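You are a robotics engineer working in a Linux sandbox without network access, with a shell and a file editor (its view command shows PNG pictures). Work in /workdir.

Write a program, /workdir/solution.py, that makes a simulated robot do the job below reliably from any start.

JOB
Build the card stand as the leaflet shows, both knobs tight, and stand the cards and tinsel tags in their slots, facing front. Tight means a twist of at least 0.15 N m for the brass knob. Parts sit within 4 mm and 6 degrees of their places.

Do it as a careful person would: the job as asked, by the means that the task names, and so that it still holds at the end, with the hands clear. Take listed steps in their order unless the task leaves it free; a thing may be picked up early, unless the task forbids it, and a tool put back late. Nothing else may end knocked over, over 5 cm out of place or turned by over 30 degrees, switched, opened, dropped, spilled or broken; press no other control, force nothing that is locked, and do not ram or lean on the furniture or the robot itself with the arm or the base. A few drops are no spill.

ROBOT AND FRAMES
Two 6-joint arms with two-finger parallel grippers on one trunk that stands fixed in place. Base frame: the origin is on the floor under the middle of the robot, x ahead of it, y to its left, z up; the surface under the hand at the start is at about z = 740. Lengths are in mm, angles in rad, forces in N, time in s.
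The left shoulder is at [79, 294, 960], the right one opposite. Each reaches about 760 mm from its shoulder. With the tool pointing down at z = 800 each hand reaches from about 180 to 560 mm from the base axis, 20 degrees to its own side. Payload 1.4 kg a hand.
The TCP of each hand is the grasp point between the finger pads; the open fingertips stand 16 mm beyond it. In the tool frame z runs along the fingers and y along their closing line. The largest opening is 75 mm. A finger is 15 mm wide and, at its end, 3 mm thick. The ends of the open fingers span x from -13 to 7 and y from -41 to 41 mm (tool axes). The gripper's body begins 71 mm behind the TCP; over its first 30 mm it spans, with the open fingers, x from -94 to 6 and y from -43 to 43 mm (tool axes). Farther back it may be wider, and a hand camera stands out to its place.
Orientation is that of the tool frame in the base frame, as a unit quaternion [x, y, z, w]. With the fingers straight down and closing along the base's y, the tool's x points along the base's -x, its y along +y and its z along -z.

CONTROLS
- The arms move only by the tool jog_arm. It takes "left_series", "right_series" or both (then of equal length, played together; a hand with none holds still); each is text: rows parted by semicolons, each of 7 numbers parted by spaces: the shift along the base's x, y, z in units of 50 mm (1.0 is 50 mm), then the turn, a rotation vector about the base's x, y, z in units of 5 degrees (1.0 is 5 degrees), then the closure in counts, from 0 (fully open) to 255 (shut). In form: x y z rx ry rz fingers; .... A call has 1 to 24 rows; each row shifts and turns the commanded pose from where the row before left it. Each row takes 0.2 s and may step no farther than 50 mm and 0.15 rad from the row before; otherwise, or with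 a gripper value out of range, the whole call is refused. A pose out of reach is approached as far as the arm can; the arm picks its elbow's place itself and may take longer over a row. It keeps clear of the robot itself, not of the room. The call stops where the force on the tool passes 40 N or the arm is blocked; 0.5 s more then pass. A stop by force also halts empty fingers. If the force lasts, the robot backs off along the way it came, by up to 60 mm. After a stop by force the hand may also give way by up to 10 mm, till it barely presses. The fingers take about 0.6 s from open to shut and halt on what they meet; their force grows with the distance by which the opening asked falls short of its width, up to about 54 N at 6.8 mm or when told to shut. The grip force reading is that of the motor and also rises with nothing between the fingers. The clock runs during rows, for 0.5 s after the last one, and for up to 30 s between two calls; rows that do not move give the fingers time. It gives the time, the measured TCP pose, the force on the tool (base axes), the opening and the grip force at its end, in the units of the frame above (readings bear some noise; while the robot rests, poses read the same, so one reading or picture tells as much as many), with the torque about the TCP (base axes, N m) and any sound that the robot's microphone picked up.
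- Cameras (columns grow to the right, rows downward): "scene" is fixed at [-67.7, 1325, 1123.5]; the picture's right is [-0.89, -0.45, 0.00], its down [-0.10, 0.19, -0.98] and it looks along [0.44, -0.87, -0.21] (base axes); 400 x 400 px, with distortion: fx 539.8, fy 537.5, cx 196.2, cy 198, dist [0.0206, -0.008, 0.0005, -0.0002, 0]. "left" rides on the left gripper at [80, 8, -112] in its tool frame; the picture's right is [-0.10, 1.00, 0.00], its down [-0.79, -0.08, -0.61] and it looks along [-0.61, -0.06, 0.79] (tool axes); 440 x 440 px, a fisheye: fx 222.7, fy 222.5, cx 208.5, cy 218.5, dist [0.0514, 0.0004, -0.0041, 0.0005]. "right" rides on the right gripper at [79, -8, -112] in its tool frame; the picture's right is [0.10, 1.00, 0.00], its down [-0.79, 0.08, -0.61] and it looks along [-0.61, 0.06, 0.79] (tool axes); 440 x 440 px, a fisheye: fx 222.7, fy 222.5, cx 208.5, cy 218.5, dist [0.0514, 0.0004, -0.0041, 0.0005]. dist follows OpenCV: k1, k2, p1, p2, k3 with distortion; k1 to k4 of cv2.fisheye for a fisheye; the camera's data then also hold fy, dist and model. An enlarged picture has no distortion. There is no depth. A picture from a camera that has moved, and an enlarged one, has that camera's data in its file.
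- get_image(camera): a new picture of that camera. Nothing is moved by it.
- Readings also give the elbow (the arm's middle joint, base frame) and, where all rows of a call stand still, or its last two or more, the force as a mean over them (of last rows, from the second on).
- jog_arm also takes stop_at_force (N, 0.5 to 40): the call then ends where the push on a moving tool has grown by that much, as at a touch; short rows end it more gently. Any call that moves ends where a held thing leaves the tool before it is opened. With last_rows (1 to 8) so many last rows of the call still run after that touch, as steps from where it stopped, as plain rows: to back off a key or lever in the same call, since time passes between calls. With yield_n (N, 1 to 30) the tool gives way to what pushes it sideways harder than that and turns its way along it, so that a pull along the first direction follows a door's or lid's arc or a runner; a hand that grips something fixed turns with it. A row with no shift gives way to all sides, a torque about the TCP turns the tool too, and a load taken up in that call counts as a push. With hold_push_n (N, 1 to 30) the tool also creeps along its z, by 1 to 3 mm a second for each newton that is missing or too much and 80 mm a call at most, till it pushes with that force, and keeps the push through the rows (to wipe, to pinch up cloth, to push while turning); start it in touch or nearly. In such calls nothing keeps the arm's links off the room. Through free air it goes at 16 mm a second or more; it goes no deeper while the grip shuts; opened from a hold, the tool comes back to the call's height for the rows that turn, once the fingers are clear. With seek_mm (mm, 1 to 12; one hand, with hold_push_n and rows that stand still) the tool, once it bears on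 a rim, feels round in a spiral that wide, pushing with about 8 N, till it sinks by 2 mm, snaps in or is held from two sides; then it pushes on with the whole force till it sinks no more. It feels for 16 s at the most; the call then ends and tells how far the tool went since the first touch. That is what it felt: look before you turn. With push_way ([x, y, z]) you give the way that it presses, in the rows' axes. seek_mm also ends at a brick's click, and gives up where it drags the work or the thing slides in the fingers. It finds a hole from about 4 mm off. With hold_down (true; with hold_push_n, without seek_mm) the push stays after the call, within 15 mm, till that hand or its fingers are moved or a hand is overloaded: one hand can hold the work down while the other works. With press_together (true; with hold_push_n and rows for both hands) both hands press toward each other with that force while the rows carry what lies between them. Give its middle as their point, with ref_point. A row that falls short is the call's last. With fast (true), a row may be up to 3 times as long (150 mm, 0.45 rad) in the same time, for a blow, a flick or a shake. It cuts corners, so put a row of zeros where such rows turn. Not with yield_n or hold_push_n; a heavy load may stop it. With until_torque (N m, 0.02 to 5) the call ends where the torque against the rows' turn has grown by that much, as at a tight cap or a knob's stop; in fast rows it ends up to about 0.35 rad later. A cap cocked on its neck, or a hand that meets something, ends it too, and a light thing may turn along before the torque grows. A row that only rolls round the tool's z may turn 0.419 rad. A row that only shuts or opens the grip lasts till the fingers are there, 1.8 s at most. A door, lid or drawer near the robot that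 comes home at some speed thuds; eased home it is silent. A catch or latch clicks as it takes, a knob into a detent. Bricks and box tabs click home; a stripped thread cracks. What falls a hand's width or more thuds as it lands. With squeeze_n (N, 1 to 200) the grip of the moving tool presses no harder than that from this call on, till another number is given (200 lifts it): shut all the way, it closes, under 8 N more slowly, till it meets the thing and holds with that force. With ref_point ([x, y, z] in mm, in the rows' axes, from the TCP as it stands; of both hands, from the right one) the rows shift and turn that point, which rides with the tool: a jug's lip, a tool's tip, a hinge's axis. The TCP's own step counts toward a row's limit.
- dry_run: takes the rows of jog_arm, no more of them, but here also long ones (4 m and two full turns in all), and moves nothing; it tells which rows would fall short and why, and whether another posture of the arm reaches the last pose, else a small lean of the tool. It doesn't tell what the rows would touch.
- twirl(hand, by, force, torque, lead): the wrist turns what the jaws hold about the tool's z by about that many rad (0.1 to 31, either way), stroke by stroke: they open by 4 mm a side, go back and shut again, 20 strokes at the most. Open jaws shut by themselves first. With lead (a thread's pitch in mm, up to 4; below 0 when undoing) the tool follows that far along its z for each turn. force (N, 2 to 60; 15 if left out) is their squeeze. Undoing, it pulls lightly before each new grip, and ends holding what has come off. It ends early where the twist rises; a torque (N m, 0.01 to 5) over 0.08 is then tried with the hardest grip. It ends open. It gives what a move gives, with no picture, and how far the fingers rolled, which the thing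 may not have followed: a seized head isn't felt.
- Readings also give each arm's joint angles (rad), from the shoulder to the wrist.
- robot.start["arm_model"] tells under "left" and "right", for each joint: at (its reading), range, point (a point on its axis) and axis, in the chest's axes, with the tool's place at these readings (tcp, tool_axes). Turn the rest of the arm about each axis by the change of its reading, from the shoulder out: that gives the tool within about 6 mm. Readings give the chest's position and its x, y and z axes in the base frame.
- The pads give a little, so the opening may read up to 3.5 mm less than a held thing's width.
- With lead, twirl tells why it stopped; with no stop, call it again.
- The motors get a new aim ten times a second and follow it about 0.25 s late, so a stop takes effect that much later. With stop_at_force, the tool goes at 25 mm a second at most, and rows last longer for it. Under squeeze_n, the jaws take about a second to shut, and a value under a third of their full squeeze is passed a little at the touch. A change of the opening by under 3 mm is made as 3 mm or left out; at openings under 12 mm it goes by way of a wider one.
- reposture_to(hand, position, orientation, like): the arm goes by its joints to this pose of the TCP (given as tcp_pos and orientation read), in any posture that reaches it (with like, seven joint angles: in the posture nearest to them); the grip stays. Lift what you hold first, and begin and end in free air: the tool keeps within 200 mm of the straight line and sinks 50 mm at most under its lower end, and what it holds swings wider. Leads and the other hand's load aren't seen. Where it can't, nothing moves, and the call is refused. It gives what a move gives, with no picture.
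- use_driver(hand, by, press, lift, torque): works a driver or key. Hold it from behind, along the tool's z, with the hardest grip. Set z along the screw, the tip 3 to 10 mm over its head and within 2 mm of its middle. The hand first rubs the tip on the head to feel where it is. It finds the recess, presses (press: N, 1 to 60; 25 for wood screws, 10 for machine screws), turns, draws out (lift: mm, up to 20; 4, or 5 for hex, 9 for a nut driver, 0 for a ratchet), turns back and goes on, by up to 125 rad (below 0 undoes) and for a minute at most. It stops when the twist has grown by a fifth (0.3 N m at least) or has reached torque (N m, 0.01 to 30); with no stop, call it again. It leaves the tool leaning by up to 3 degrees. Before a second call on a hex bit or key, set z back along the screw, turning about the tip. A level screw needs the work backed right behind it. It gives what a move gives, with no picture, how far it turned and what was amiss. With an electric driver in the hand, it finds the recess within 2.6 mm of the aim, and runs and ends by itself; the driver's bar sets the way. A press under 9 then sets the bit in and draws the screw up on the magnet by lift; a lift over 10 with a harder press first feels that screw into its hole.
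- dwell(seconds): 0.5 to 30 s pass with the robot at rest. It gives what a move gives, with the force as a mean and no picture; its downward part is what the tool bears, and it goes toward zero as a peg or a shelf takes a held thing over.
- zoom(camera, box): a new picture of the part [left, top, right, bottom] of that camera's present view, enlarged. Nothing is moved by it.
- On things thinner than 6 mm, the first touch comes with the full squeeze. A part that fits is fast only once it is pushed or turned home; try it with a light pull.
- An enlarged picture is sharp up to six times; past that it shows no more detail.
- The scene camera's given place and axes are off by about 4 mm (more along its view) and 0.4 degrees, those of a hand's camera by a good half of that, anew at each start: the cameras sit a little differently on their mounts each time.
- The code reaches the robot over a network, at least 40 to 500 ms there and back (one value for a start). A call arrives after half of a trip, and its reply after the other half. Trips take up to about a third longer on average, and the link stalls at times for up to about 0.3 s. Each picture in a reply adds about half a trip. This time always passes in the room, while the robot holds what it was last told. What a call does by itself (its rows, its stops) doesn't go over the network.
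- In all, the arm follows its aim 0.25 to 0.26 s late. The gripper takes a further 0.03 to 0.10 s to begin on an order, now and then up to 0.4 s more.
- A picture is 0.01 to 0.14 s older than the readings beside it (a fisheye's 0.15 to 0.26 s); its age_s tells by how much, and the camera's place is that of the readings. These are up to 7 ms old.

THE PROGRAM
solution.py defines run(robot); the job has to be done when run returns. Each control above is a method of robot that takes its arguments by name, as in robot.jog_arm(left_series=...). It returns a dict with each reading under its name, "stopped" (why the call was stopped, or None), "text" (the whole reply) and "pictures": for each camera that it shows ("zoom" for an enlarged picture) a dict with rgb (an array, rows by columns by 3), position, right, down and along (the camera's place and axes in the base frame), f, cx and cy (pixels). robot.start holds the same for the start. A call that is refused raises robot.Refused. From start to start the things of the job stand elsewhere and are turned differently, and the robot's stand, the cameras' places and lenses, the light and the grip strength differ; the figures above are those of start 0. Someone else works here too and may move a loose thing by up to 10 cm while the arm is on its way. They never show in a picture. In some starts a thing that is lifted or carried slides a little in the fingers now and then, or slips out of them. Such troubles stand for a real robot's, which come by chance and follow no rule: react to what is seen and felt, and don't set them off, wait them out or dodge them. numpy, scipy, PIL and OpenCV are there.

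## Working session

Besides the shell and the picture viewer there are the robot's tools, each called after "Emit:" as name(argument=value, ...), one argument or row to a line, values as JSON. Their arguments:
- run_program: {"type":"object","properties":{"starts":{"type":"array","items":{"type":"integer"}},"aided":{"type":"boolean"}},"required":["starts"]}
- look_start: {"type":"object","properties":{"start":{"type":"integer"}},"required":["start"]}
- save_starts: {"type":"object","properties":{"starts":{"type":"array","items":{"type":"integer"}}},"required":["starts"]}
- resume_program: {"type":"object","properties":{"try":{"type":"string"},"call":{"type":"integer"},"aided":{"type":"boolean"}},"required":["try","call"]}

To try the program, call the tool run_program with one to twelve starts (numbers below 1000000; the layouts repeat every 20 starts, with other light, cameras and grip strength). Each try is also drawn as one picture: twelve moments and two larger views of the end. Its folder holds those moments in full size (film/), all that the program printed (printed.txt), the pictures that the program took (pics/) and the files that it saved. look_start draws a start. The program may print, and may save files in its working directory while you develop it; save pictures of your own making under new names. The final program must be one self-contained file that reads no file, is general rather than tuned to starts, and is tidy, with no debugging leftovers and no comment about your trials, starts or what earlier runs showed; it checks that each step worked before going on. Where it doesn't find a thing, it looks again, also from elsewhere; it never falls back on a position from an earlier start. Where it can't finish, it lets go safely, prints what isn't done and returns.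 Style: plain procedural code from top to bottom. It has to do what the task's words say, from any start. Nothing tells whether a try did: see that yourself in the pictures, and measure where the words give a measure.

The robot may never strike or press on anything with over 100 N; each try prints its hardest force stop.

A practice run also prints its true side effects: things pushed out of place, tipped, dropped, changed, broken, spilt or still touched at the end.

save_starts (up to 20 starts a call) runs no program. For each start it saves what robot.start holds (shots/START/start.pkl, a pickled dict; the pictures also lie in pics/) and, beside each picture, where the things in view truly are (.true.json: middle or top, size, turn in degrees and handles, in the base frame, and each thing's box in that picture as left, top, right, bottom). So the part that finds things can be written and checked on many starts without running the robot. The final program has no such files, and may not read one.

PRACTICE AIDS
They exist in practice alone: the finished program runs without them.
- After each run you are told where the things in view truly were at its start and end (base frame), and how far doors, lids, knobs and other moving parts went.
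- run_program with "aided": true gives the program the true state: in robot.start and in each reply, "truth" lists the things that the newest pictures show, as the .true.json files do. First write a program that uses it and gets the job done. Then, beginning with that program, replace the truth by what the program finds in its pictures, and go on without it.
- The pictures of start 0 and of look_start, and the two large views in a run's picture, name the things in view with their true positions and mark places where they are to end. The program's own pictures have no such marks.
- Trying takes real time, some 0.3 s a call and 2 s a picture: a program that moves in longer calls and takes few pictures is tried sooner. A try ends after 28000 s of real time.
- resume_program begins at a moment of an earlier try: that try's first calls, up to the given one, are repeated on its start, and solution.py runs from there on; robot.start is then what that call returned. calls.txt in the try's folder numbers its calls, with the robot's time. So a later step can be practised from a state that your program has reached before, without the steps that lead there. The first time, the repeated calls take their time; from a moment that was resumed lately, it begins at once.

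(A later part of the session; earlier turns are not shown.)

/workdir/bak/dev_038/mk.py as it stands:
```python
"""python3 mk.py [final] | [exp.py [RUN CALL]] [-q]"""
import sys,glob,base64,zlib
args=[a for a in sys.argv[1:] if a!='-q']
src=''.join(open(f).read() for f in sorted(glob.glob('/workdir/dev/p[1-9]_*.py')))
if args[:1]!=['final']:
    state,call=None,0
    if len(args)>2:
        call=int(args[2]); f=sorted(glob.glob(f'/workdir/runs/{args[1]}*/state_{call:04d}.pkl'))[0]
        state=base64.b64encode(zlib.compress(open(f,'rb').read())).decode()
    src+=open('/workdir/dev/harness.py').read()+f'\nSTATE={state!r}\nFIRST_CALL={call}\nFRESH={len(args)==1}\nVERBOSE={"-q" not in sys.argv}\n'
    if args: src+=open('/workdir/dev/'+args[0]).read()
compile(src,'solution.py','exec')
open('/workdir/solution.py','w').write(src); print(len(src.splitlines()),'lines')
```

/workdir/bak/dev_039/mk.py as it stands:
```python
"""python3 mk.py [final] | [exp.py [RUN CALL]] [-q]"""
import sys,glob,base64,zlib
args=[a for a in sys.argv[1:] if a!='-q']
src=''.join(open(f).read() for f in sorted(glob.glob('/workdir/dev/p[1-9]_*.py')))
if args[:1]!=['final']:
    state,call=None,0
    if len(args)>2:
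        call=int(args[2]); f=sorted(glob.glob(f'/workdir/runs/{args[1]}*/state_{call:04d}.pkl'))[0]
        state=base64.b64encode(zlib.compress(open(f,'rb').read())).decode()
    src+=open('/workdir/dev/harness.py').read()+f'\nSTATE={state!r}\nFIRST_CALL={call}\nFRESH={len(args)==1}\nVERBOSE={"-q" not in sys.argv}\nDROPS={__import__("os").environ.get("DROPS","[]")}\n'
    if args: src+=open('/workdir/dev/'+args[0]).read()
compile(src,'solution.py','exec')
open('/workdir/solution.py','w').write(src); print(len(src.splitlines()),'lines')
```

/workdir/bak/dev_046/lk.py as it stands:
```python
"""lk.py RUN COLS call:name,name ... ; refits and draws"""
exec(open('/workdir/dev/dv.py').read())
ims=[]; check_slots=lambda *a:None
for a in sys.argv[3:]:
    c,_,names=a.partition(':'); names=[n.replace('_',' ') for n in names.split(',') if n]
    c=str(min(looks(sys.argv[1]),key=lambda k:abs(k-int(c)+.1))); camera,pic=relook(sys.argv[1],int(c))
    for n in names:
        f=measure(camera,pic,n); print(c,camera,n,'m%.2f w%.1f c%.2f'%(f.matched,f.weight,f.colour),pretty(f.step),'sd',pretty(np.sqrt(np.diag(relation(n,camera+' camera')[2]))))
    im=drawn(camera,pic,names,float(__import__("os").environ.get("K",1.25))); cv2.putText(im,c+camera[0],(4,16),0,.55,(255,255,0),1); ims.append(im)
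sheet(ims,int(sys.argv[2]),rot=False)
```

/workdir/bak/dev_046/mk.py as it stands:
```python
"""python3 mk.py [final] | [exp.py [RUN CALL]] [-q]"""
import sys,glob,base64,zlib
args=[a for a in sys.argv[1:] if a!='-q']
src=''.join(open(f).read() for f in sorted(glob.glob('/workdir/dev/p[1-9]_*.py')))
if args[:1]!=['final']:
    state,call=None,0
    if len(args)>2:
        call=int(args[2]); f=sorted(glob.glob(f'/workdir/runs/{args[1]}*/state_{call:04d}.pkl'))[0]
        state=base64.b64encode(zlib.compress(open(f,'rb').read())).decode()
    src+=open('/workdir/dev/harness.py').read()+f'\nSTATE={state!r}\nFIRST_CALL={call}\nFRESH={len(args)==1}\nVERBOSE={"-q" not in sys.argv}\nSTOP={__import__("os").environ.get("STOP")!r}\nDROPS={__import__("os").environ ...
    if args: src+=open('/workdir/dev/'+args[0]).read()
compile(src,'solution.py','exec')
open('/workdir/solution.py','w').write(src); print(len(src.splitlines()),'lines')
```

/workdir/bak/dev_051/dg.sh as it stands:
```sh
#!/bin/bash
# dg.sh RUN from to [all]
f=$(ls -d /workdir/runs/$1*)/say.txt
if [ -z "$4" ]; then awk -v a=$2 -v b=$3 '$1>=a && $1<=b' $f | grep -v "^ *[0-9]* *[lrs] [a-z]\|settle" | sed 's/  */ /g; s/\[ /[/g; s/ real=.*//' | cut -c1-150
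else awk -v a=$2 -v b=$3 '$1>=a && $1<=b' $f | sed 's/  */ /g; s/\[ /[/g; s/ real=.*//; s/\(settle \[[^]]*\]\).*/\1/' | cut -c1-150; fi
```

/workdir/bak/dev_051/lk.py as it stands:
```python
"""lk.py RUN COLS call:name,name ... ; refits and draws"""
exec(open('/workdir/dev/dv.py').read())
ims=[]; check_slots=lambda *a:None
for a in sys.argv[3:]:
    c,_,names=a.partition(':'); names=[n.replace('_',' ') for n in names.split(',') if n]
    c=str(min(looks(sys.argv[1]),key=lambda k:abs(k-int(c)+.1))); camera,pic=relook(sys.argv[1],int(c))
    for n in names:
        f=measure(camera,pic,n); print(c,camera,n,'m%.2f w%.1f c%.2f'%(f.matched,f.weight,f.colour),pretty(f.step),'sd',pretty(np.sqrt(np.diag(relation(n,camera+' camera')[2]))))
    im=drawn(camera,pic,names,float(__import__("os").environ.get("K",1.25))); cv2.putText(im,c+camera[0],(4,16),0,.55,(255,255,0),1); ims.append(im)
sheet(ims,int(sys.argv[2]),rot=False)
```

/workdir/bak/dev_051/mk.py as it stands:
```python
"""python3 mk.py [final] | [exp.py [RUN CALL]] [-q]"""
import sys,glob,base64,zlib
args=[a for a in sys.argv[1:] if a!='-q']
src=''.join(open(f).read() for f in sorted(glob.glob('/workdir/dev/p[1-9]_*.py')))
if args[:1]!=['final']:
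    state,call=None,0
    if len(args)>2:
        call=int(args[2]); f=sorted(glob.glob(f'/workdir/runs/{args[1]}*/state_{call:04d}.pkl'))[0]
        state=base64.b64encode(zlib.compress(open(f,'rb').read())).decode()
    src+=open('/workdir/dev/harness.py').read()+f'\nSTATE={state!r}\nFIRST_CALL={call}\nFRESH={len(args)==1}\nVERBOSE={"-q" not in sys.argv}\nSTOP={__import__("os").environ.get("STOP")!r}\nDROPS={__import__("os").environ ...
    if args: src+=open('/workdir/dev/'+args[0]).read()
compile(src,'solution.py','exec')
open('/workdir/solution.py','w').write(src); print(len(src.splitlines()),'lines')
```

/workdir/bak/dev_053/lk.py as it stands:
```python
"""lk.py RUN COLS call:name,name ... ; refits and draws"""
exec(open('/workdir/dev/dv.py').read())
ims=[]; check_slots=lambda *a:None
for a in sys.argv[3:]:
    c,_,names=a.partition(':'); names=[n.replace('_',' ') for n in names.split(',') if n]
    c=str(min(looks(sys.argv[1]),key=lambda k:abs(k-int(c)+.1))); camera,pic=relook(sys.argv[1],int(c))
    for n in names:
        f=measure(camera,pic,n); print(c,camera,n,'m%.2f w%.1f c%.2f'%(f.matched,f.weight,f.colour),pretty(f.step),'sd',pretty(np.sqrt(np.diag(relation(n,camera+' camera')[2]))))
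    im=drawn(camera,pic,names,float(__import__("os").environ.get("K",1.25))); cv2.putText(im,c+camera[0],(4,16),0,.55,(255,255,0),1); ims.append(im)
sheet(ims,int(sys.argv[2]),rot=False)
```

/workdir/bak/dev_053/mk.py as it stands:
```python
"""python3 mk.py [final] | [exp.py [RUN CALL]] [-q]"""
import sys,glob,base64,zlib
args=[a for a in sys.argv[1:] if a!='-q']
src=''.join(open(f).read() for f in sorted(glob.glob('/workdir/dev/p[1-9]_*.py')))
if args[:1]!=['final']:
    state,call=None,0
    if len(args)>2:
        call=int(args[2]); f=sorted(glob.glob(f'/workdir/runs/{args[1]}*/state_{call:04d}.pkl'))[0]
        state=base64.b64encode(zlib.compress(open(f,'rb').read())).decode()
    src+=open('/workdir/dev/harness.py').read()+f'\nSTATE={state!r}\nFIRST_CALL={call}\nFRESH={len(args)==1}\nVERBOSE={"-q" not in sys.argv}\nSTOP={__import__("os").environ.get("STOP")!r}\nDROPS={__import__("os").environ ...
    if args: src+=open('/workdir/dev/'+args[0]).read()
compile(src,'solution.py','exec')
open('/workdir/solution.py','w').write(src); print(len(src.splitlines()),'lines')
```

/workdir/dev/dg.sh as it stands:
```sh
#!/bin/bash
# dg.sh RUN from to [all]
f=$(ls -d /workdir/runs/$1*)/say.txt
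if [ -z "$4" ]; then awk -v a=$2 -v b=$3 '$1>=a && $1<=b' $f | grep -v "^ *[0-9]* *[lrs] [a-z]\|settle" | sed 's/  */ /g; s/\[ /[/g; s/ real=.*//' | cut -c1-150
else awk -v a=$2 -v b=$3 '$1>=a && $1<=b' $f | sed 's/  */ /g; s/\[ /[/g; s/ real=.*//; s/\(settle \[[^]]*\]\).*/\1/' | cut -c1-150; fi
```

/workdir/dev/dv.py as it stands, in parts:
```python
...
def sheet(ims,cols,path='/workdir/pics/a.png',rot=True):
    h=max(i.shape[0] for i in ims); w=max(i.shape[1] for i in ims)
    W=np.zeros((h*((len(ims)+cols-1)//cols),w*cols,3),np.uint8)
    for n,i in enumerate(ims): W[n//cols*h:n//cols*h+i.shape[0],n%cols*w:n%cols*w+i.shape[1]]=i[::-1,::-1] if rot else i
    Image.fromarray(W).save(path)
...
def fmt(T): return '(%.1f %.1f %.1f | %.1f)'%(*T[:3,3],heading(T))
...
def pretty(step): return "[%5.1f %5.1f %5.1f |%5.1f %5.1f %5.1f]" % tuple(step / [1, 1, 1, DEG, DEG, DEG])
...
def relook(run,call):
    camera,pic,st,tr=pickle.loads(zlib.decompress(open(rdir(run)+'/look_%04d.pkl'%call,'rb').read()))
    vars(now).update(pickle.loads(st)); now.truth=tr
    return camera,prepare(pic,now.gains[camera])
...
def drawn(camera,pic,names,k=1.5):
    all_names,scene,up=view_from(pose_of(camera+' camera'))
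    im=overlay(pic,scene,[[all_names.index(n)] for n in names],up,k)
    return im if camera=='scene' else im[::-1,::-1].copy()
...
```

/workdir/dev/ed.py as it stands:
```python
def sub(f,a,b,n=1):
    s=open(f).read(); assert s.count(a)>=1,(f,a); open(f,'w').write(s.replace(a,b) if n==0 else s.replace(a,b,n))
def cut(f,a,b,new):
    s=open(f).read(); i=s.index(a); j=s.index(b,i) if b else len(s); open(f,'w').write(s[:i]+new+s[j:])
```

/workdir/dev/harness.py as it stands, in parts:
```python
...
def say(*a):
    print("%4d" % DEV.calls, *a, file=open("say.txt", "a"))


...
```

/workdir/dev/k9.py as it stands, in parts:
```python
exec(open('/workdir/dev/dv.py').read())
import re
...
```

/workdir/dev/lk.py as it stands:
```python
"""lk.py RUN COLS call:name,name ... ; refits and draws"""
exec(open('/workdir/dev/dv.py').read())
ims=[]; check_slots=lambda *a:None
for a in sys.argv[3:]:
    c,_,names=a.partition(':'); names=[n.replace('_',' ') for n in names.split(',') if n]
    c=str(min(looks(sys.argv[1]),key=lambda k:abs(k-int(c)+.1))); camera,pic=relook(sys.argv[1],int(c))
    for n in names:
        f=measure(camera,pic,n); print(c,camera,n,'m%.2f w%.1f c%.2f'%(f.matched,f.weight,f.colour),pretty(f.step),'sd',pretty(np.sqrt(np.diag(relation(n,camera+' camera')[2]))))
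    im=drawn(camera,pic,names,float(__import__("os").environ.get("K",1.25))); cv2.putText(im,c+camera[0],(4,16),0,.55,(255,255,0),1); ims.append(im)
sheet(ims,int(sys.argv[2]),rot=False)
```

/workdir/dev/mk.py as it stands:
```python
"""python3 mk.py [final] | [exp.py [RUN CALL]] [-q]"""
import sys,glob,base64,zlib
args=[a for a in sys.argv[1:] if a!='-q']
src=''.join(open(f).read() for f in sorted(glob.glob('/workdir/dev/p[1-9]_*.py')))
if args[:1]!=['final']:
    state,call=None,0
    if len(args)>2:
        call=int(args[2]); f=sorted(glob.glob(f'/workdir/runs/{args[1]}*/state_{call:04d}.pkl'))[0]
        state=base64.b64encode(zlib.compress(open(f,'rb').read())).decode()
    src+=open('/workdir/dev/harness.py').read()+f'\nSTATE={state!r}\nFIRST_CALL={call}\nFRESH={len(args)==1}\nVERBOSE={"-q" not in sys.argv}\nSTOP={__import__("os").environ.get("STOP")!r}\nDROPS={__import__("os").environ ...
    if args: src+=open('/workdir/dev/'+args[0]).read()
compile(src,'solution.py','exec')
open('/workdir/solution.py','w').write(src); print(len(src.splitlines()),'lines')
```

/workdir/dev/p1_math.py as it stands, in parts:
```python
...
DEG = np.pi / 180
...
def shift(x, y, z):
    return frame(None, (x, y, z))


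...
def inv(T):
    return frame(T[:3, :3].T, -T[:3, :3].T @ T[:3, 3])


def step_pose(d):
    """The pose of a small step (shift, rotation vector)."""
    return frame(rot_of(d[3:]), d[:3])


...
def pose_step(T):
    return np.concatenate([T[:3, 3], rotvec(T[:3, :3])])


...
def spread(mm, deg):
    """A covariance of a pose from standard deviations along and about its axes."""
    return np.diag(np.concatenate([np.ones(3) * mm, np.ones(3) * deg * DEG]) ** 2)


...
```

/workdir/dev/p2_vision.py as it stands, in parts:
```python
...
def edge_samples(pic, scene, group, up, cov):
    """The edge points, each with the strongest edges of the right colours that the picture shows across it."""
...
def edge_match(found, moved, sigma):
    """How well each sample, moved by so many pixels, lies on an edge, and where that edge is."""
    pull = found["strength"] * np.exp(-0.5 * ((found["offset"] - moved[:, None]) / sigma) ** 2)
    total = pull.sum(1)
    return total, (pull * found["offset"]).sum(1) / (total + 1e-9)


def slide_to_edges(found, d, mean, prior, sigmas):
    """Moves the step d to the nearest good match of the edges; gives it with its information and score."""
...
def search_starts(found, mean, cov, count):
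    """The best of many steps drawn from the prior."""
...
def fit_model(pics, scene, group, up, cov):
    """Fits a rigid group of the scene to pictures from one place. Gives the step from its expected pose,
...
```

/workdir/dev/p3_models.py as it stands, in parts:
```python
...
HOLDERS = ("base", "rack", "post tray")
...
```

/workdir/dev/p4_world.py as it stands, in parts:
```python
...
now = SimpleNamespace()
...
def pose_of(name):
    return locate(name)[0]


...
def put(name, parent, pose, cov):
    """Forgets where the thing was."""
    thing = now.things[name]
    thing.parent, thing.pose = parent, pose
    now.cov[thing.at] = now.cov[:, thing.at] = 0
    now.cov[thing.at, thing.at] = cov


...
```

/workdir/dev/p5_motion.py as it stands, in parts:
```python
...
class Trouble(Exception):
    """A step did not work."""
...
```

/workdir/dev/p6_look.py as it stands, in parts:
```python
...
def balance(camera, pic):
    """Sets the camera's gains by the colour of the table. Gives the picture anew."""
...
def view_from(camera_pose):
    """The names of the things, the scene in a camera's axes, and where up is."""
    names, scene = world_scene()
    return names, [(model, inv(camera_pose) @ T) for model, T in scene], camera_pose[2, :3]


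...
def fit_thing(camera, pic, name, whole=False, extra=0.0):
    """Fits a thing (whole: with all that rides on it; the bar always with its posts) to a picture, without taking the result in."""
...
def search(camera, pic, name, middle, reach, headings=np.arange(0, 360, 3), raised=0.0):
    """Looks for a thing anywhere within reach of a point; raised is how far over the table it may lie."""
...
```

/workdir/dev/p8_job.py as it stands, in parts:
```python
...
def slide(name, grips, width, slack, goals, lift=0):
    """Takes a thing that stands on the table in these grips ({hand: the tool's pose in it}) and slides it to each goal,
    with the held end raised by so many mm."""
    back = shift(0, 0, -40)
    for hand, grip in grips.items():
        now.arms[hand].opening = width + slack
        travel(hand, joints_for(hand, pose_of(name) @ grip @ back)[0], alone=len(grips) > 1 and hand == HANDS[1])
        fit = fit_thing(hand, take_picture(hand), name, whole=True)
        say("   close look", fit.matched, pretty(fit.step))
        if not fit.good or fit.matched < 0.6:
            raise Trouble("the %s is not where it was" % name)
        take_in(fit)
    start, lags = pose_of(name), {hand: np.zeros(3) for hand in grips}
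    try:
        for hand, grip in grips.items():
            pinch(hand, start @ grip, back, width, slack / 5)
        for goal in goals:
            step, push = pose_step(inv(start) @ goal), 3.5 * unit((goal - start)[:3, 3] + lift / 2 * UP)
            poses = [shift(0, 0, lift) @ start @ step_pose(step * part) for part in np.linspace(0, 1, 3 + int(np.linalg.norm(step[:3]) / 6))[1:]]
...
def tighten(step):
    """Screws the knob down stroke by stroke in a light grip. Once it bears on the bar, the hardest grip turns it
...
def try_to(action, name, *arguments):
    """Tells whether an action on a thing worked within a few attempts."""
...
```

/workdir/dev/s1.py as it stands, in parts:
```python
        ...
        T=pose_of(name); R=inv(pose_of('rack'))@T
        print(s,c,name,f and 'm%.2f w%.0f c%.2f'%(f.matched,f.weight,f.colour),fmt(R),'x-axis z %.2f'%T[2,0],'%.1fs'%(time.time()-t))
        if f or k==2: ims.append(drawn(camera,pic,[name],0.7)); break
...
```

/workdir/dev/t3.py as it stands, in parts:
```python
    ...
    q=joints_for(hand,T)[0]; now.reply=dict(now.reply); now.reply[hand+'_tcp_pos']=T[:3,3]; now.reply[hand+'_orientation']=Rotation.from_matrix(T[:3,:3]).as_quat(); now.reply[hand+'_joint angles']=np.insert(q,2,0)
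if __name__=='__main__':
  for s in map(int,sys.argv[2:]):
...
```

```bash
cd /workdir/dev && grep "== tighten" ../runs/053_start124/say.txt; cat > x6.py <<'E'
def experiment():
    tighten(now.steps["knob 1"])
    home = pose_of("rack")
    for k in range(3):
        try_to(slide_rack, "rack", shift(min(0, 235 - home[0, 3]), 0, 0) @ home)
        try_to(slide_rack, "rack", home, 9)
E
rm -rf ../runs/038_* ../runs/039_* ../runs/040_* ../runs/051_* ; STOP="side 0" python3 mk.py
```

```text
 334 == tighten knob 0 t=734 real=1163 pics=111 cpu=79
 498 == tighten knob 1 t=1116 real=1695 pics=137 cpu=86
2583 lines
```

Emit:
run_program(
  starts=[122,102,121],
)

```text
start 122: the program ran to its end; ended at 95 s after 61 calls; force stops 0; side effects: none; picture: runs/054_start122/film.png
truly, at the start (base frame, mm): stand base middle [552.0, -75.0, 768.0], turned -93.0 degrees; stepped side middle [393.0, -438.0, 804.0], turned -90.0 degrees; stepped side middle [473.0, -438.0, 804.0], turned -90.0 degrees; red rail middle [520.0, 253.0, 770.0], turned 11.0 degrees; green rail middle [493.0, 442.0, 759.0], turned 159.0 degrees; blue rail middle [530.0, 202.0, 770.0], turned 11.0 degrees; post middle [357.0, 4.0, 753.0], turned 95.0 degrees; post middle [401.0, 8.0, 753.0], turned 95.0 degrees; top bar middle [510.0, 304.0, 767.0], turned 11.0 degrees; tinsel tag middle [413.0, -315.0, 795.0], turned -90.0 degrees; tinsel tag middle [456.0, -315.0, 795.0], turned -90.0 degrees; tinsel tag middle [542.0, -315.0, 795.0], turned -90.0 degrees; tinsel tag middle [628.0, -315.0, 795.0], turned -90.0 degrees; tinsel tag middle [370.0, -315.0, 795.0], turned -90.0 degrees; tinsel tag middle [499.0, -315.0, 795.0], turned -90.0 degrees; tinsel tag middle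 [585.0, -315.0, 795.0], turned -90.0 degrees
truly, at the end (base frame, mm): stand base middle [498.0, -80.0, 768.0], turned -87.0 degrees; stepped side middle [393.0, -438.0, 804.0], turned -90.0 degrees; stepped side middle [473.0, -438.0, 804.0], turned -90.0 degrees; red rail middle [520.0, 253.0, 770.0], turned 11.0 degrees; green rail middle [493.0, 442.0, 759.0], turned 159.0 degrees; blue rail middle [530.0, 202.0, 770.0], turned 11.0 degrees; post middle [329.0, 3.0, 753.0], turned 107.0 degrees; post middle [373.0, 6.0, 753.0], turned 107.0 degrees; top bar middle [510.0, 304.0, 767.0], turned 11.0 degrees; tinsel tag middle [413.0, -315.0, 795.0], turned -90.0 degrees; tinsel tag middle [456.0, -315.0, 795.0], turned -90.0 degrees; tinsel tag middle [542.0, -315.0, 795.0], turned -90.0 degrees; tinsel tag middle [628.0, -315.0, 795.0], turned -90.0 degrees; tinsel tag middle [370.0, -315.0, 795.0], turned -90.0 degrees; tinsel tag middle [499.0, -315.0, 795.0], turned -90.0 degrees; tinsel tag middle [585.0, -315.0, 795.0], turned -90.0 degrees
side 0: the base is not where it was
side 0: the base is not where it was
STOP reached

start 102: the program ran to its end; ended at 75 s after 42 calls; force stops 0; side effects: none; picture: runs/054_start102/film.png
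truly, at the start (base frame, mm): stand base middle [552.0, -75.0, 768.0], turned -93.0 degrees; stepped side middle [393.0, -438.0, 804.0], turned -90.0 degrees; stepped side middle [473.0, -438.0, 804.0], turned -90.0 degrees; red rail middle [520.0, 253.0, 770.0], turned 11.0 degrees; green rail middle [493.0, 442.0, 759.0], turned 159.0 degrees; blue rail middle [530.0, 202.0, 770.0], turned 11.0 degrees; post middle [357.0, 4.0, 753.0], turned 95.0 degrees; post middle [401.0, 8.0, 753.0], turned 95.0 degrees; top bar middle [510.0, 304.0, 767.0], turned 11.0 degrees; tinsel tag middle [413.0, -315.0, 795.0], turned -90.0 degrees; tinsel tag middle [456.0, -315.0, 795.0], turned -90.0 degrees; tinsel tag middle [542.0, -315.0, 795.0], turned -90.0 degrees; tinsel tag middle [628.0, -315.0, 795.0], turned -90.0 degrees; tinsel tag middle [370.0, -315.0, 795.0], turned -90.0 degrees; tinsel tag middle [499.0, -315.0, 795.0], turned -90.0 degrees; tinsel tag middle [585.0, -315.0, 795.0], turned -90.0 degrees
truly, at the end (base frame, mm): stand base middle [494.0, -76.0, 768.0], turned -89.0 degrees; stepped side middle [393.0, -438.0, 804.0], turned -90.0 degrees; stepped side middle [473.0, -438.0, 804.0], turned -90.0 degrees; red rail middle [520.0, 253.0, 770.0], turned 11.0 degrees; green rail middle [493.0, 442.0, 759.0], turned 159.0 degrees; blue rail middle [530.0, 202.0, 770.0], turned 11.0 degrees; post middle [332.0, 6.0, 753.0], turned 104.0 degrees; post middle [375.0, 6.0, 753.0], turned 104.0 degrees; top bar middle [510.0, 304.0, 767.0], turned 11.0 degrees; tinsel tag middle [413.0, -315.0, 795.0], turned -90.0 degrees; tinsel tag middle [456.0, -315.0, 795.0], turned -90.0 degrees; tinsel tag middle [542.0, -315.0, 795.0], turned -90.0 degrees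; tinsel tag middle [628.0, -315.0, 795.0], turned -90.0 degrees; tinsel tag middle [370.0, -315.0, 795.0], turned -90.0 degrees; tinsel tag middle [499.0, -315.0, 795.0], turned -90.0 degrees; tinsel tag middle [585.0, -315.0, 795.0], turned -90.0 degrees
STOP reached

start 121: the program ran to its end; ended at 69 s after 41 calls; force stops 0; side effects: none; picture: runs/054_start121/film.png
truly, at the start (base frame, mm): stand base middle [553.0, -62.0, 768.0], turned -93.0 degrees; stepped side middle [394.0, -438.0, 804.0], turned -91.0 degrees; stepped side middle [474.0, -439.0, 804.0], turned -91.0 degrees; red rail middle [503.0, 249.0, 770.0], turned -1.0 degrees; green rail middle [546.0, 427.0, 753.0], turned -16.0 degrees; blue rail middle [538.0, 132.0, 751.0], turned -4.0 degrees; post middle [341.0, 10.0, 753.0], turned 89.0 degrees; post middle [385.0, 9.0, 753.0], turned 89.0 degrees; top bar middle [504.0, 301.0, 767.0], turned -1.0 degrees; tinsel tag middle [416.0, -315.0, 795.0], turned -91.0 degrees; tinsel tag middle [459.0, -316.0, 795.0], turned -91.0 degrees; tinsel tag middle [545.0, -318.0, 795.0], turned -91.0 degrees; tinsel tag middle [631.0, -319.0, 795.0], turned -91.0 degrees; tinsel tag middle [373.0, -315.0, 795.0], turned -91.0 degrees; tinsel tag middle [502.0, -317.0, 795.0], turned -91.0 degrees; tinsel tag middle [588.0, -318.0, 795.0], turned -91.0 degrees
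truly, at the end (base frame, mm): stand base middle [488.0, -63.0, 768.0], turned -90.0 degrees; stepped side middle [394.0, -438.0, 804.0], turned -91.0 degrees; stepped side middle [474.0, -439.0, 804.0], turned -91.0 degrees; red rail middle [503.0, 249.0, 770.0], turned -1.0 degrees; green rail middle [546.0, 427.0, 753.0], turned -16.0 degrees; blue rail middle [538.0, 132.0, 751.0], turned -4.0 degrees; post middle [325.0, 10.0, 753.0], turned 62.0 degrees; post middle [369.0, 9.0, 753.0], turned 62.0 degrees; top bar middle [504.0, 301.0, 767.0], turned -1.0 degrees; tinsel tag middle [416.0, -315.0, 795.0], turned -91.0 degrees; tinsel tag middle [459.0, -316.0, 795.0], turned -91.0 degrees; tinsel tag middle [631.0, -319.0, 795.0], turned -91.0 degrees; tinsel tag middle [373.0, -315.0, 795.0], turned -91.0 degrees; tinsel tag middle [502.0, -317.0, 795.0], turned -91.0 degrees; tinsel tag middle [588.0, -318.0, 795.0], turned -91.0 degrees; layered card middle [625.0, -442.0, 800.0], turned -91.0 degrees
STOP reached
```

```bash
cd /workdir/dev && for s in 122 102 121; do ./dg.sh 054_start$s 12 70 all | grep -v "settle\|short\|side 0 m\|rack m" | head -32; echo; done; K=1 python3 lk.py 054_start122 3 14:base 18:base 24:base 28:base 34:base 38:base > /dev/null
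```

```text
 12 greenness [7.1 0. 0. 7.7 0. 7.1 0. ]
 14 l base m0.45 w63.1 c0.78 [12.5 -23.1 4.4 | -2.4 -1.0 -1.5] 
 16 r base m0.83 w70.8 c0.86 [1.8 2.3 1.7 | 0.2 0.0 0.2] 
 16 slide base [array([482.3, -67.7]), array([498.3, -67.7])]
 18 close look 0.5601101463196709 [-2.3 2.0 -4.2 | -0.1 -0.3 0.2]
 18 TROUBLE side 0 the base is not where it was
 18 refind base
 20 r base m0.83 w69.7 c0.85 [-0.7 1.0 1.0 | 0.1 0.1 0.1] 
 20 refind side 0
 22 r base m0.00 w 0.0 c0.50 [0.0 0.0 0.0 | 0.0 0.0 0.0] BAD
 24 l base m0.80 w57.6 c0.77 [-18.7 -0.6 0.6 | 0.4 -0.1 -0.3] 
 26 r base m0.84 w71.9 c0.88 [16.9 0.4 0.2 | 0.0 0.1 0.3] 
 26 slide base [array([482.3, -74.9]), array([498.3, -74.9])]
 28 close look 0.5414033460976729 [-1.8 3.6 -2.0 | 0.2 -0.2 -0.1]
 28 TROUBLE side 0 the base is not where it was
 28 refind base
 30 r base m0.86 w75.2 c0.87 [-1.0 1.3 0.0 | 0.1 0.1 0.1] 
 30 refind side 0
 32 r base m0.00 w 0.0 c0.50 [0.0 0.0 0.0 | 0.0 0.0 0.0] BAD
 34 l base m0.76 w62.5 c0.81 [-14.3 -1.1 -0.3 | -0.0 0.4 -0.5] 
 36 r base m0.84 w70.0 c0.86 [1.3 -1.9 -0.5 | -0.1 0.1 -0.1] 
 36 slide base [array([482.3, -75.1]), array([498.3, -75.1])]
 38 close look 0.6625707800193941 [-1.4 3.3 -2.3 | 0.2 -0.4 0.2]
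 40 close look 0.8709385568043133 [0.6 -3.2 0.0 | 0.1 -0.1 -0.2]
 57 refind base
 59 r base m0.84 w61.2 c0.86 [-0.0 1.2 0.3 | 0.2 0.2 -0.7] 
 59 refind post tray
 61 r base m0.74 w32.8 c0.86 [-0.2 0.6 -0.2 | 0.2 0.1 -0.1] 
 61 r post tray m0.54 w37.2 c0.73 [4.2 1.8 8.0 | 1.3 0.8 -1.1] 
 61 == do_step side 0 t=95
 61 == end t=95

 12 greenness [7.3 0. 0. 7.7 0. 7.2 0. ]
 14 l base m0.83 w60.4 c0.79 [0.3 -4.7 2.4 | -0.2 -0.4 0.0] 
 16 r base m0.83 w69.9 c0.84 [1.9 1.7 -0.1 | 0.0 0.1 -0.1] 
 16 slide base [array([473.9, -67.4]), array([489.9, -67.4])]
 18 close look 0.8159254190753227 [0.9 3.0 -0.2 | 0.0 -0.3 0.1]
 20 close look 0.8432947492949308 [0.1 -2.0 -0.0 | 0.1 -0.1 -0.0]
 38 refind base
 40 r base m0.81 w58.3 c0.81 [0.6 1.4 1.0 | 0.1 0.1 -0.5] 
 40 refind post tray
 42 r base m0.80 w41.1 c0.79 [-1.0 -0.5 0.1 | 0.3 0.0 0.2] 
 42 r post tray m0.49 w46.5 c0.76 [14.7 -2.2 4.6 | 0.2 1.1 -3.8] 
 42 == do_step side 0 t=74
 42 == end t=74

 12 greenness [7.3 0. 0. 7.6 0. 7.2 0. ]
 14 l base m0.85 w58.8 c0.84 [-2.3 -5.6 2.4 | -0.1 -0.2 0.1] 
 16 r base m0.85 w71.3 c0.85 [1.7 0.7 0.6 | 0.2 -0.0 -0.2] 
 16 slide base [array([464. , -57.7]), array([480. , -57.7])]
 18 close look 0.8327529966132454 [0.7 3.6 0.2 | 0.1 -0.1 -0.0]
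 20 close look 0.8865039868188282 [0.6 -0.9 -0.1 | 0.1 -0.2 -0.1]
 37 refind base
 39 r base m0.85 w61.6 c0.81 [-2.4 1.3 1.0 | 0.1 0.1 -0.4] 
 39 refind post tray
 41 r base m0.82 w36.7 c0.85 [-1.6 -0.0 -0.9 | 0.1 0.1 0.1] 
 41 r post tray m0.78 w52.3 c0.69 [-17.1 -1.1 1.5 | 0.6 1.4 1.2] 
 41 == do_step side 0 t=69
 41 == end t=69
```

View /workdir/pics/a.png

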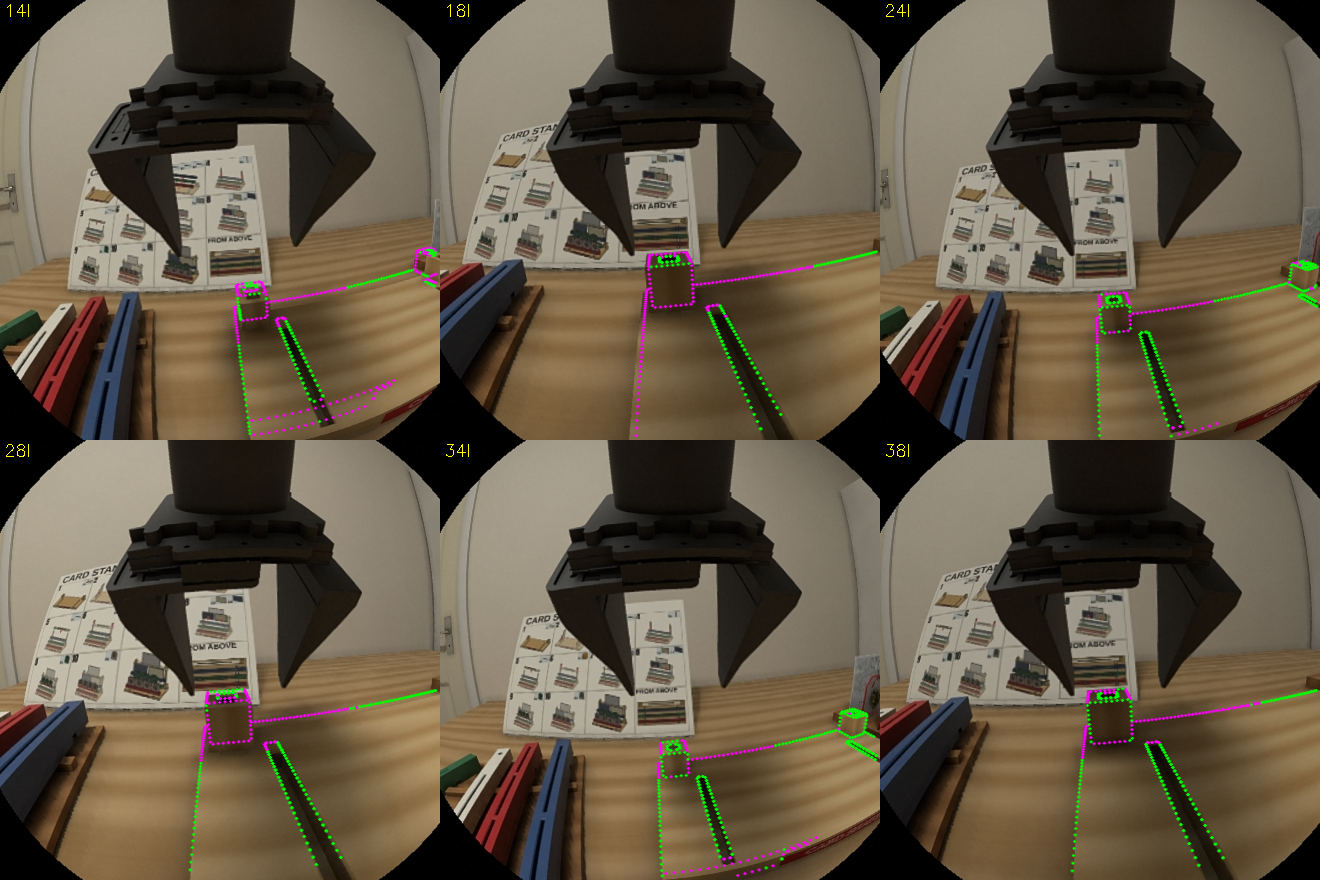

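```bash
cd /workdir/dev && head -8 ../runs/054_start122/say.txt | cut -c1-120; head -5 ../runs/054_start102/say.txt | cut -c1-120; python3 - <<'E'
exec(open('dv.py').read())
ims=[]
for run in ('054_start122','054_start102'):
    camera,pic=relook(run,2); pic=balance(camera,pic)
    f=search(camera,pic,'base',(500,30),180,np.arange(-30,31,3),0)
    print(run,fmt(pose_of('base')),f.matched,f.weight,f.merit,pretty(f.step))
    ims.append(drawn(camera,pic,['base'],1.4))
    for d in ((20,0,0),(-20,0,0),(0,15,0),(0,-15,0),(15,-15,0),(-15,-15,0)):
        names,scene,up=view_from(pose_of(camera+' camera')); g=names.index('base')
        scene[g]=(scene[g][0],scene[g][1]@shift(*d)); s,I,m,w=fit_model([pic],scene,[g],up,spread(8,1.5)); print('   ',d,pretty(s+np.r_[d,0,0,0]),'%.2f %.0f'%(m,w))
    camera,pic=relook(run,14); ims.append(drawn(camera,pic,['base'],1.4)); print(fmt(pose_of('base')), now.arms['left'].error[:6]/DEG)
sheet(ims,2,rot=False)
E
```

```text
   8    r rack        m0.83 w178.1 c0.74 [  1.0  -2.7  -0.9 |  0.1   0.1   0.2] 
  10    r rack        m0.88 w247.7 c0.73 [  0.5  -0.0   1.3 | -0.1   0.2  -0.0] 
  10    greenness [1.  1.  1.  7.7 0.  7.1 0. ]
  12    r rack        m0.88 w271.1 c0.71 [  2.1  -1.1   1.1 | -0.4   0.1  -0.1] 
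  12    greenness [7.1 0.  0.  7.7 0.  7.1 0. ]
  14    l base        m0.45 w63.1 c0.78 [ 12.5 -23.1   4.4 | -2.4  -1.0  -1.5] 
  16    r base        m0.83 w70.8 c0.86 [  1.8   2.3   1.7 |  0.2   0.0   0.2] 
  16   slide base [array([482.3, -67.7]), array([498.3, -67.7])]
   4    l base        m0.97 w21.0 c0.93 [ -8.8   9.7 -10.3 |  0.9  -0.5   0.1] 
   6    r base        m0.96 w36.9 c0.90 [ -7.0  -2.3 -20.8 | -1.3   2.3   0.8] 
   8    r base        m0.90 w60.0 c0.91 [  4.5  -0.9   3.1 |  0.1  -0.1   0.0] 
   8    r rack        m0.84 w174.3 c0.69 [  0.2  -1.6  -1.0 |  0.0  -0.1   0.3] 
  10    r rack        m0.89 w245.7 c0.76 [ -0.5  -1.1   0.6 | -0.2   0.1  -0.1] Traceback (most recent call last):
  File "<stdin>", line 6, in <module>
AttributeError: 'bool' object has no attribute 'matched'
```

View /workdir/pics/a.png

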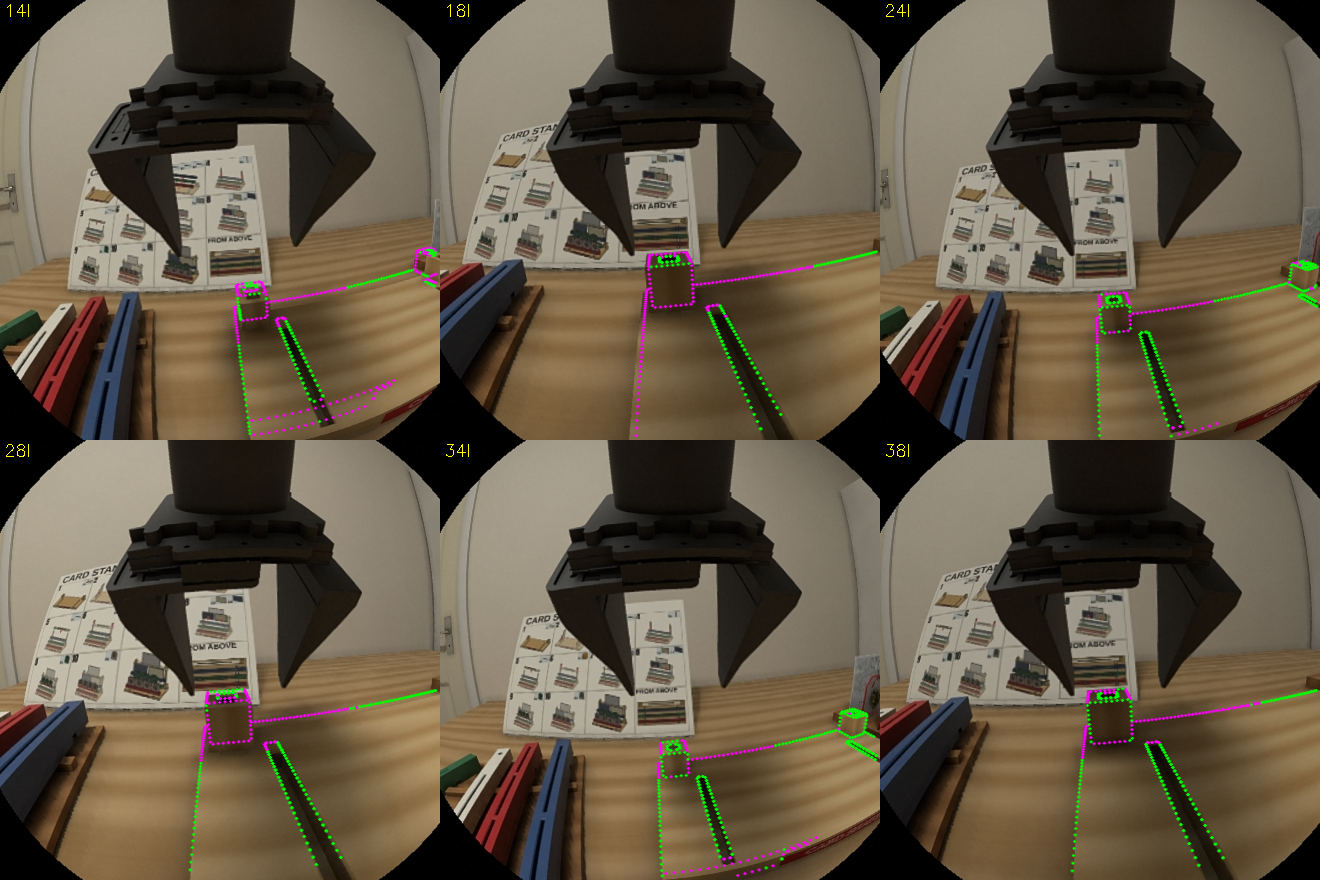

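```bash
cd /workdir/dev && cat > t14.py <<'E'
exec(open('/workdir/dev/dv.py').read())
import re
old_fit=fit_model
def new_fit(pics, scene, group, up, cov):
    expected = scene[group[0]][1]
    cov = cov + spread(0.02, 0.01)
    C, prior, shifted = expected, np.linalg.inv(cov), np.inf
    for stage in range(6):
        wide = shifted > FAR and stage < 3        # short edges are missed while the model lies far off along them
        moved = [(model, C @ inv(expected) @ T if i in group else T) for i, (model, T) in enumerate(scene)]
        parts = [p for p in (edge_samples(pic, moved, group, up, cov if wide else 0.05 * cov) for pic in pics) if p]
        if not parts:
            return np.zeros(6), np.zeros((6, 6)), 0.0, 0
        found = {key: np.concatenate([p[key] for p in parts]) for key in parts[0]}
        mean = pose_step(inv(C) @ expected)
        starts, sigma = search_starts(found, mean, cov, 10) if wide else ([np.zeros(6)], 2.0 if was_wide else 1.0)
        sigmas = list(np.geomspace(sigma, 1.0, 6)) + [0.8, 0.7, 0.7]
        d, information, _ = max((slide_to_edges(found, s, mean, prior, sigmas) for s in starts), key=lambda r: r[2])
        C, shifted, was_wide = C @ step_pose(d), np.abs(found["J"] @ d).mean(), wide
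        if not wide and (shifted < 0.4 or stage >= 3):
            break
    total = edge_match(found, found["J"] @ d, 0.8)[0]
    matched = ((total > 0.08) * found["share"]).sum() / found["share"].sum()
    return pose_step(inv(expected) @ C), information, matched, found["share"].sum()
FAR=6
def both(run,c,name,whole):
    global fit_model
    camera,pic=relook(run,c); out=[]
    for f in (old_fit,new_fit):
        fit_model=f; out.append(fit_thing(camera,pic,name,whole))
    return out
if __name__=='__main__':
    for run,c in (('053_start122',14),('054_start122',14),('054_start122',24),('054_start122',34)):
        for f in both(run,c,'base',True): print(run,c,'%.2f %.0f'%(f.matched,f.weight),pretty(f.step))
    for run,c in (('054_start122',61),('054_start102',42),('054_start121',41)):
        for f in both(run,c,'post tray',True): print(run,c,'%.2f %.0f'%(f.matched,f.weight),pretty(f.step))
E
python3 t14.py; grep -n "fit_model(" p*.py
```

```text
053_start122 14 0.47 41 [  2.9  -5.3  17.2 |  0.5  -1.6  -0.5]
053_start122 14 0.65 39 [-11.3 -18.5  -0.4 | -1.0  -1.7  -1.6]
054_start122 14 0.45 63 [ 12.5 -23.1   4.4 | -2.4  -1.0  -1.5]
054_start122 14 0.77 47 [ -9.9 -21.8   3.7 | -1.6  -1.7  -1.3]
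054_start122 24 0.42 70 [  1.2  -0.7   0.5 |  0.1  -0.5   0.1]
054_start122 24 0.42 70 [  1.2  -0.7   0.5 |  0.1  -0.5   0.1]
054_start122 34 0.76 63 [-14.3  -1.1  -0.3 | -0.0   0.4  -0.5]
054_start122 34 0.76 63 [-14.3  -1.1  -0.3 | -0.0   0.4  -0.5]
054_start122 61 0.54 37 [  4.0   2.4   8.2 |  1.4   0.8  -0.9]
054_start122 61 0.54 37 [  4.0   2.4   8.2 |  1.4   0.8  -0.9]
054_start102 42 0.49 48 [ 14.2  -1.9   3.9 |  0.5   1.1  -3.7]
054_start102 42 0.48 48 [ 14.0  -2.2   4.4 |  0.4   1.1  -3.7]
054_start121 41 0.75 53 [-18.5  -1.3   1.3 |  0.6   1.5   1.2]
054_start121 41 0.76 53 [-18.6  -1.6   1.6 |  0.5   1.5   1.2]
p2_vision.py:210:def fit_model(pics, scene, group, up, cov):
p6_look.py:51:    step, information, matched, weight = fit_model([pic], scene, group, up, cov + extra)
```

```bash
cd /workdir/dev && cat > t15.py <<'E'
__name__='x'; exec(open('/workdir/dev/t14.py').read())
cases=[]
for run in sorted(glob.glob('/workdir/runs/046_*')+glob.glob('/workdir/runs/053_*')):
    seen=set()
    for l in open(run+'/say.txt'):
        m=re.match(r' *(\d+) +([lr]) ([a-z 0-9]+?) +m([\d.]+) w *([\d.]+) c([\d.]+) \[(.*?)\|',l)
        if m and m[1] not in seen:
            seen.add(m[1]); s=np.array(m[7].split(),float)
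            if np.linalg.norm(s)>5 and float(m[5])>4: cases.append((run.split('/')[-1],int(m[1]),m[3]))
print(len(cases)); R=[]
for run,c,name in cases[::2]:
    a,b=both(run,c,name,name in HOLDERS); dif=np.linalg.norm((a.step-b.step)[:3]); R.append((b.matched-a.matched,dif))
    if dif>3: print(run[-3:],c,name,'%.2f w%.0f -> %.2f w%.0f'%(a.matched,a.weight,b.matched,b.weight),pretty(a.step)[:19],pretty(b.step)[:19])
R=np.array(R); print(len(R),(R[:,0]>.05).sum(),(R[:,0]<-.05).sum())
E
time python3 t15.py
```

```text
217
115 821 winter card 0.60 w9 -> 0.19 w11 [ -3.8  -4.6   5.7  [ -4.1  -3.3   1.6 
109 1 1
real	0m20.676s
user	0m38.707s
sys	0m0.761s
```

```bash
cd /workdir/dev && python3 - <<'E'
from ed import *
cut('p2_vision.py','def fit_model(','    total = edge_match(found, found["J"] @ d, 0.8)[0]','''def fit_model(pic, scene, group, up, cov):
    """Fits a rigid group of the scene to a picture. Gives the step from its expected pose, what the picture tells
    of that step, the share of edge points that lie on an edge, and their weight.
    Short edges are missed from far off, so a wide search that moves the group far is made again from there."""
    expected, cov = scene[group[0]][1], cov + spread(0.02, 0.01)
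    C, prior, wide, blur = expected, np.linalg.inv(cov), True, 2.0
    for stage in range(4):
        moved = [(model, C @ inv(expected) @ T if i in group else T) for i, (model, T) in enumerate(scene)]
        found = edge_samples(pic, moved, group, up, cov if wide else 0.05 * cov)
        if not found:
            return np.zeros(6), np.zeros((6, 6)), 0.0, 0
        mean = pose_step(inv(C) @ expected)
        starts, sigma = search_starts(found, mean, cov, 10) if wide else ([np.zeros(6)], blur)
        sigmas = list(np.geomspace(sigma, 1.0, 6)) + [0.8, 0.7, 0.7]
        d, information, _ = max((slide_to_edges(found, s, mean, prior, sigmas) for s in starts), key=lambda r: r[2])
        C, pixels = C @ step_pose(d), np.abs(found["J"] @ d).mean()
        if not wide and pixels < 0.4:
            break
        wide, blur = wide and pixels > 6 and stage < 2, 2.0 if wide else 1.0
''')
sub('p6_look.py','fit_model([pic],','fit_model(pic,')
sub('p8_job.py','fit.matched < 0.6:\n            raise Trouble("the %s is not where it was" % name)','fit.matched < 0.6 - 0.015 * now.whim:\n            raise Trouble("the %s is not where it was" % name)')
E
python3 - <<'E'
exec(open('/workdir/dev/dv.py').read())
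for run,c in (('053_start122',14),('054_start122',14),('054_start122',34)):
    camera,pic=relook(run,c); f=fit_thing(camera,pic,'base',True); print(run,c,'%.2f %.0f'%(f.matched,f.weight),pretty(f.step))
# why did the survey's first picture not show the base?
camera,pic=relook('054_start122',2); pic=balance(camera,pic)
_b=best_guess
def best_guess(camera,pic,name,guesses,*a):
    for g in guesses[:3]:
        st=now.cov.copy(); put(name,*g); f=fit_thing(camera,pic,name,True); print(fmt(g[1]),'%.2f w%.0f c%.2f'%(f.matched,f.weight,f.colour),pretty(f.step))
    return _b(camera,pic,name,guesses,*a)
print(bool(search(camera,pic,'base',(500,30),180,np.arange(-30,31,3),0)))
E
python3 mk.py x6.py 053_start124 498
```

```text
053_start122 14 0.65 39 [-11.3 -18.5  -0.4 | -1.0  -1.7  -1.6]
054_start122 14 0.77 47 [ -9.9 -21.8   3.7 | -1.6  -1.7  -1.3]
054_start122 34 0.76 63 [-14.3  -1.1  -0.3 | -0.0   0.4  -0.5]
(384.0 -26.0 740.0 | 0.0) 0.41 w65 c0.71 [ -0.0  -3.9  -0.1 |  0.4   0.7  -0.2]
(384.0 42.0 740.0 | 0.0) 0.43 w60 c0.63 [ -0.0  -2.6  -0.3 |  1.2   0.0   0.9]
(384.0 -66.0 740.0 | 0.0) 0.42 w63 c0.71 [  1.3   0.2  -1.7 |  1.3   0.2   0.6]
False
2588 lines
```

Emit:
resume_program(
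  try="053_start124",
  call=498,
)

```text
start 124: the program ran to its end; ended at 1808 s after 275 calls; force stops 0; side effects: none; picture: runs/055_start124/film.png
truly, at the start (base frame, mm): stand base middle [547.0, 48.0, 768.0], turned -88.0 degrees; stepped side middle [347.0, -341.0, 804.0], turned -89.0 degrees; stepped side middle [427.0, -339.0, 804.0], turned -89.0 degrees; red rail middle [456.0, 350.0, 770.0], turned -3.0 degrees; green rail middle [462.0, 454.0, 770.0], turned -3.0 degrees; blue rail middle [453.0, 298.0, 770.0], turned -3.0 degrees; post middle [353.0, 119.0, 753.0], turned 87.0 degrees; post middle [397.0, 117.0, 753.0], turned 87.0 degrees; top bar middle [459.0, 402.0, 767.0], turned -3.0 degrees; tinsel tag middle [364.0, -218.0, 795.0], turned -89.0 degrees; tinsel tag middle [407.0, -217.0, 795.0], turned -89.0 degrees; tinsel tag middle [493.0, -215.0, 795.0], turned -89.0 degrees; tinsel tag middle [579.0, -213.0, 795.0], turned -89.0 degrees; tinsel tag middle [321.0, -219.0, 795.0], turned -89.0 degrees; tinsel tag middle [450.0, -216.0, 795.0], turned -89.0 degrees; tinsel tag middle [536.0, -214.0, 795.0], turned -89.0 degrees
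truly, at the end (base frame, mm): stand base middle [485.0, 48.0, 768.0], turned -92.0 degrees; stepped side middle [471.0, 167.0, 806.0], turned -2.0 degrees; stepped side middle [463.0, -69.0, 806.0], turned -2.0 degrees; red rail middle [427.0, 50.0, 787.0], turned -92.0 degrees; green rail middle [466.0, 49.0, 825.0], turned -92.0 degrees; blue rail middle [506.0, 48.0, 863.0], turned -92.0 degrees; post middle [555.0, 194.0, 865.0], turned -92.0 degrees; post middle [546.0, -102.0, 865.0], turned -4.0 degrees; top bar middle [551.0, 46.0, 946.0], turned -92.0 degrees; tinsel tag middle [364.0, -218.0, 795.0], turned -89.0 degrees; tinsel tag middle [407.0, -217.0, 795.0], turned -89.0 degrees; tinsel tag middle [493.0, -215.0, 795.0], turned -89.0 degrees; tinsel tag middle [579.0, -213.0, 795.0], turned -89.0 degrees; tinsel tag middle [321.0, -219.0, 795.0], turned -89.0 degrees; tinsel tag middle [450.0, -216.0, 795.0], turned -89.0 degrees; tinsel tag middle [536.0, -214.0, 795.0], turned -89.0 degrees
287, in tighten
    raise Trouble("the %s does not get tight" % name)
<run_path>.Trouble: the knob 1 does not get tight
```

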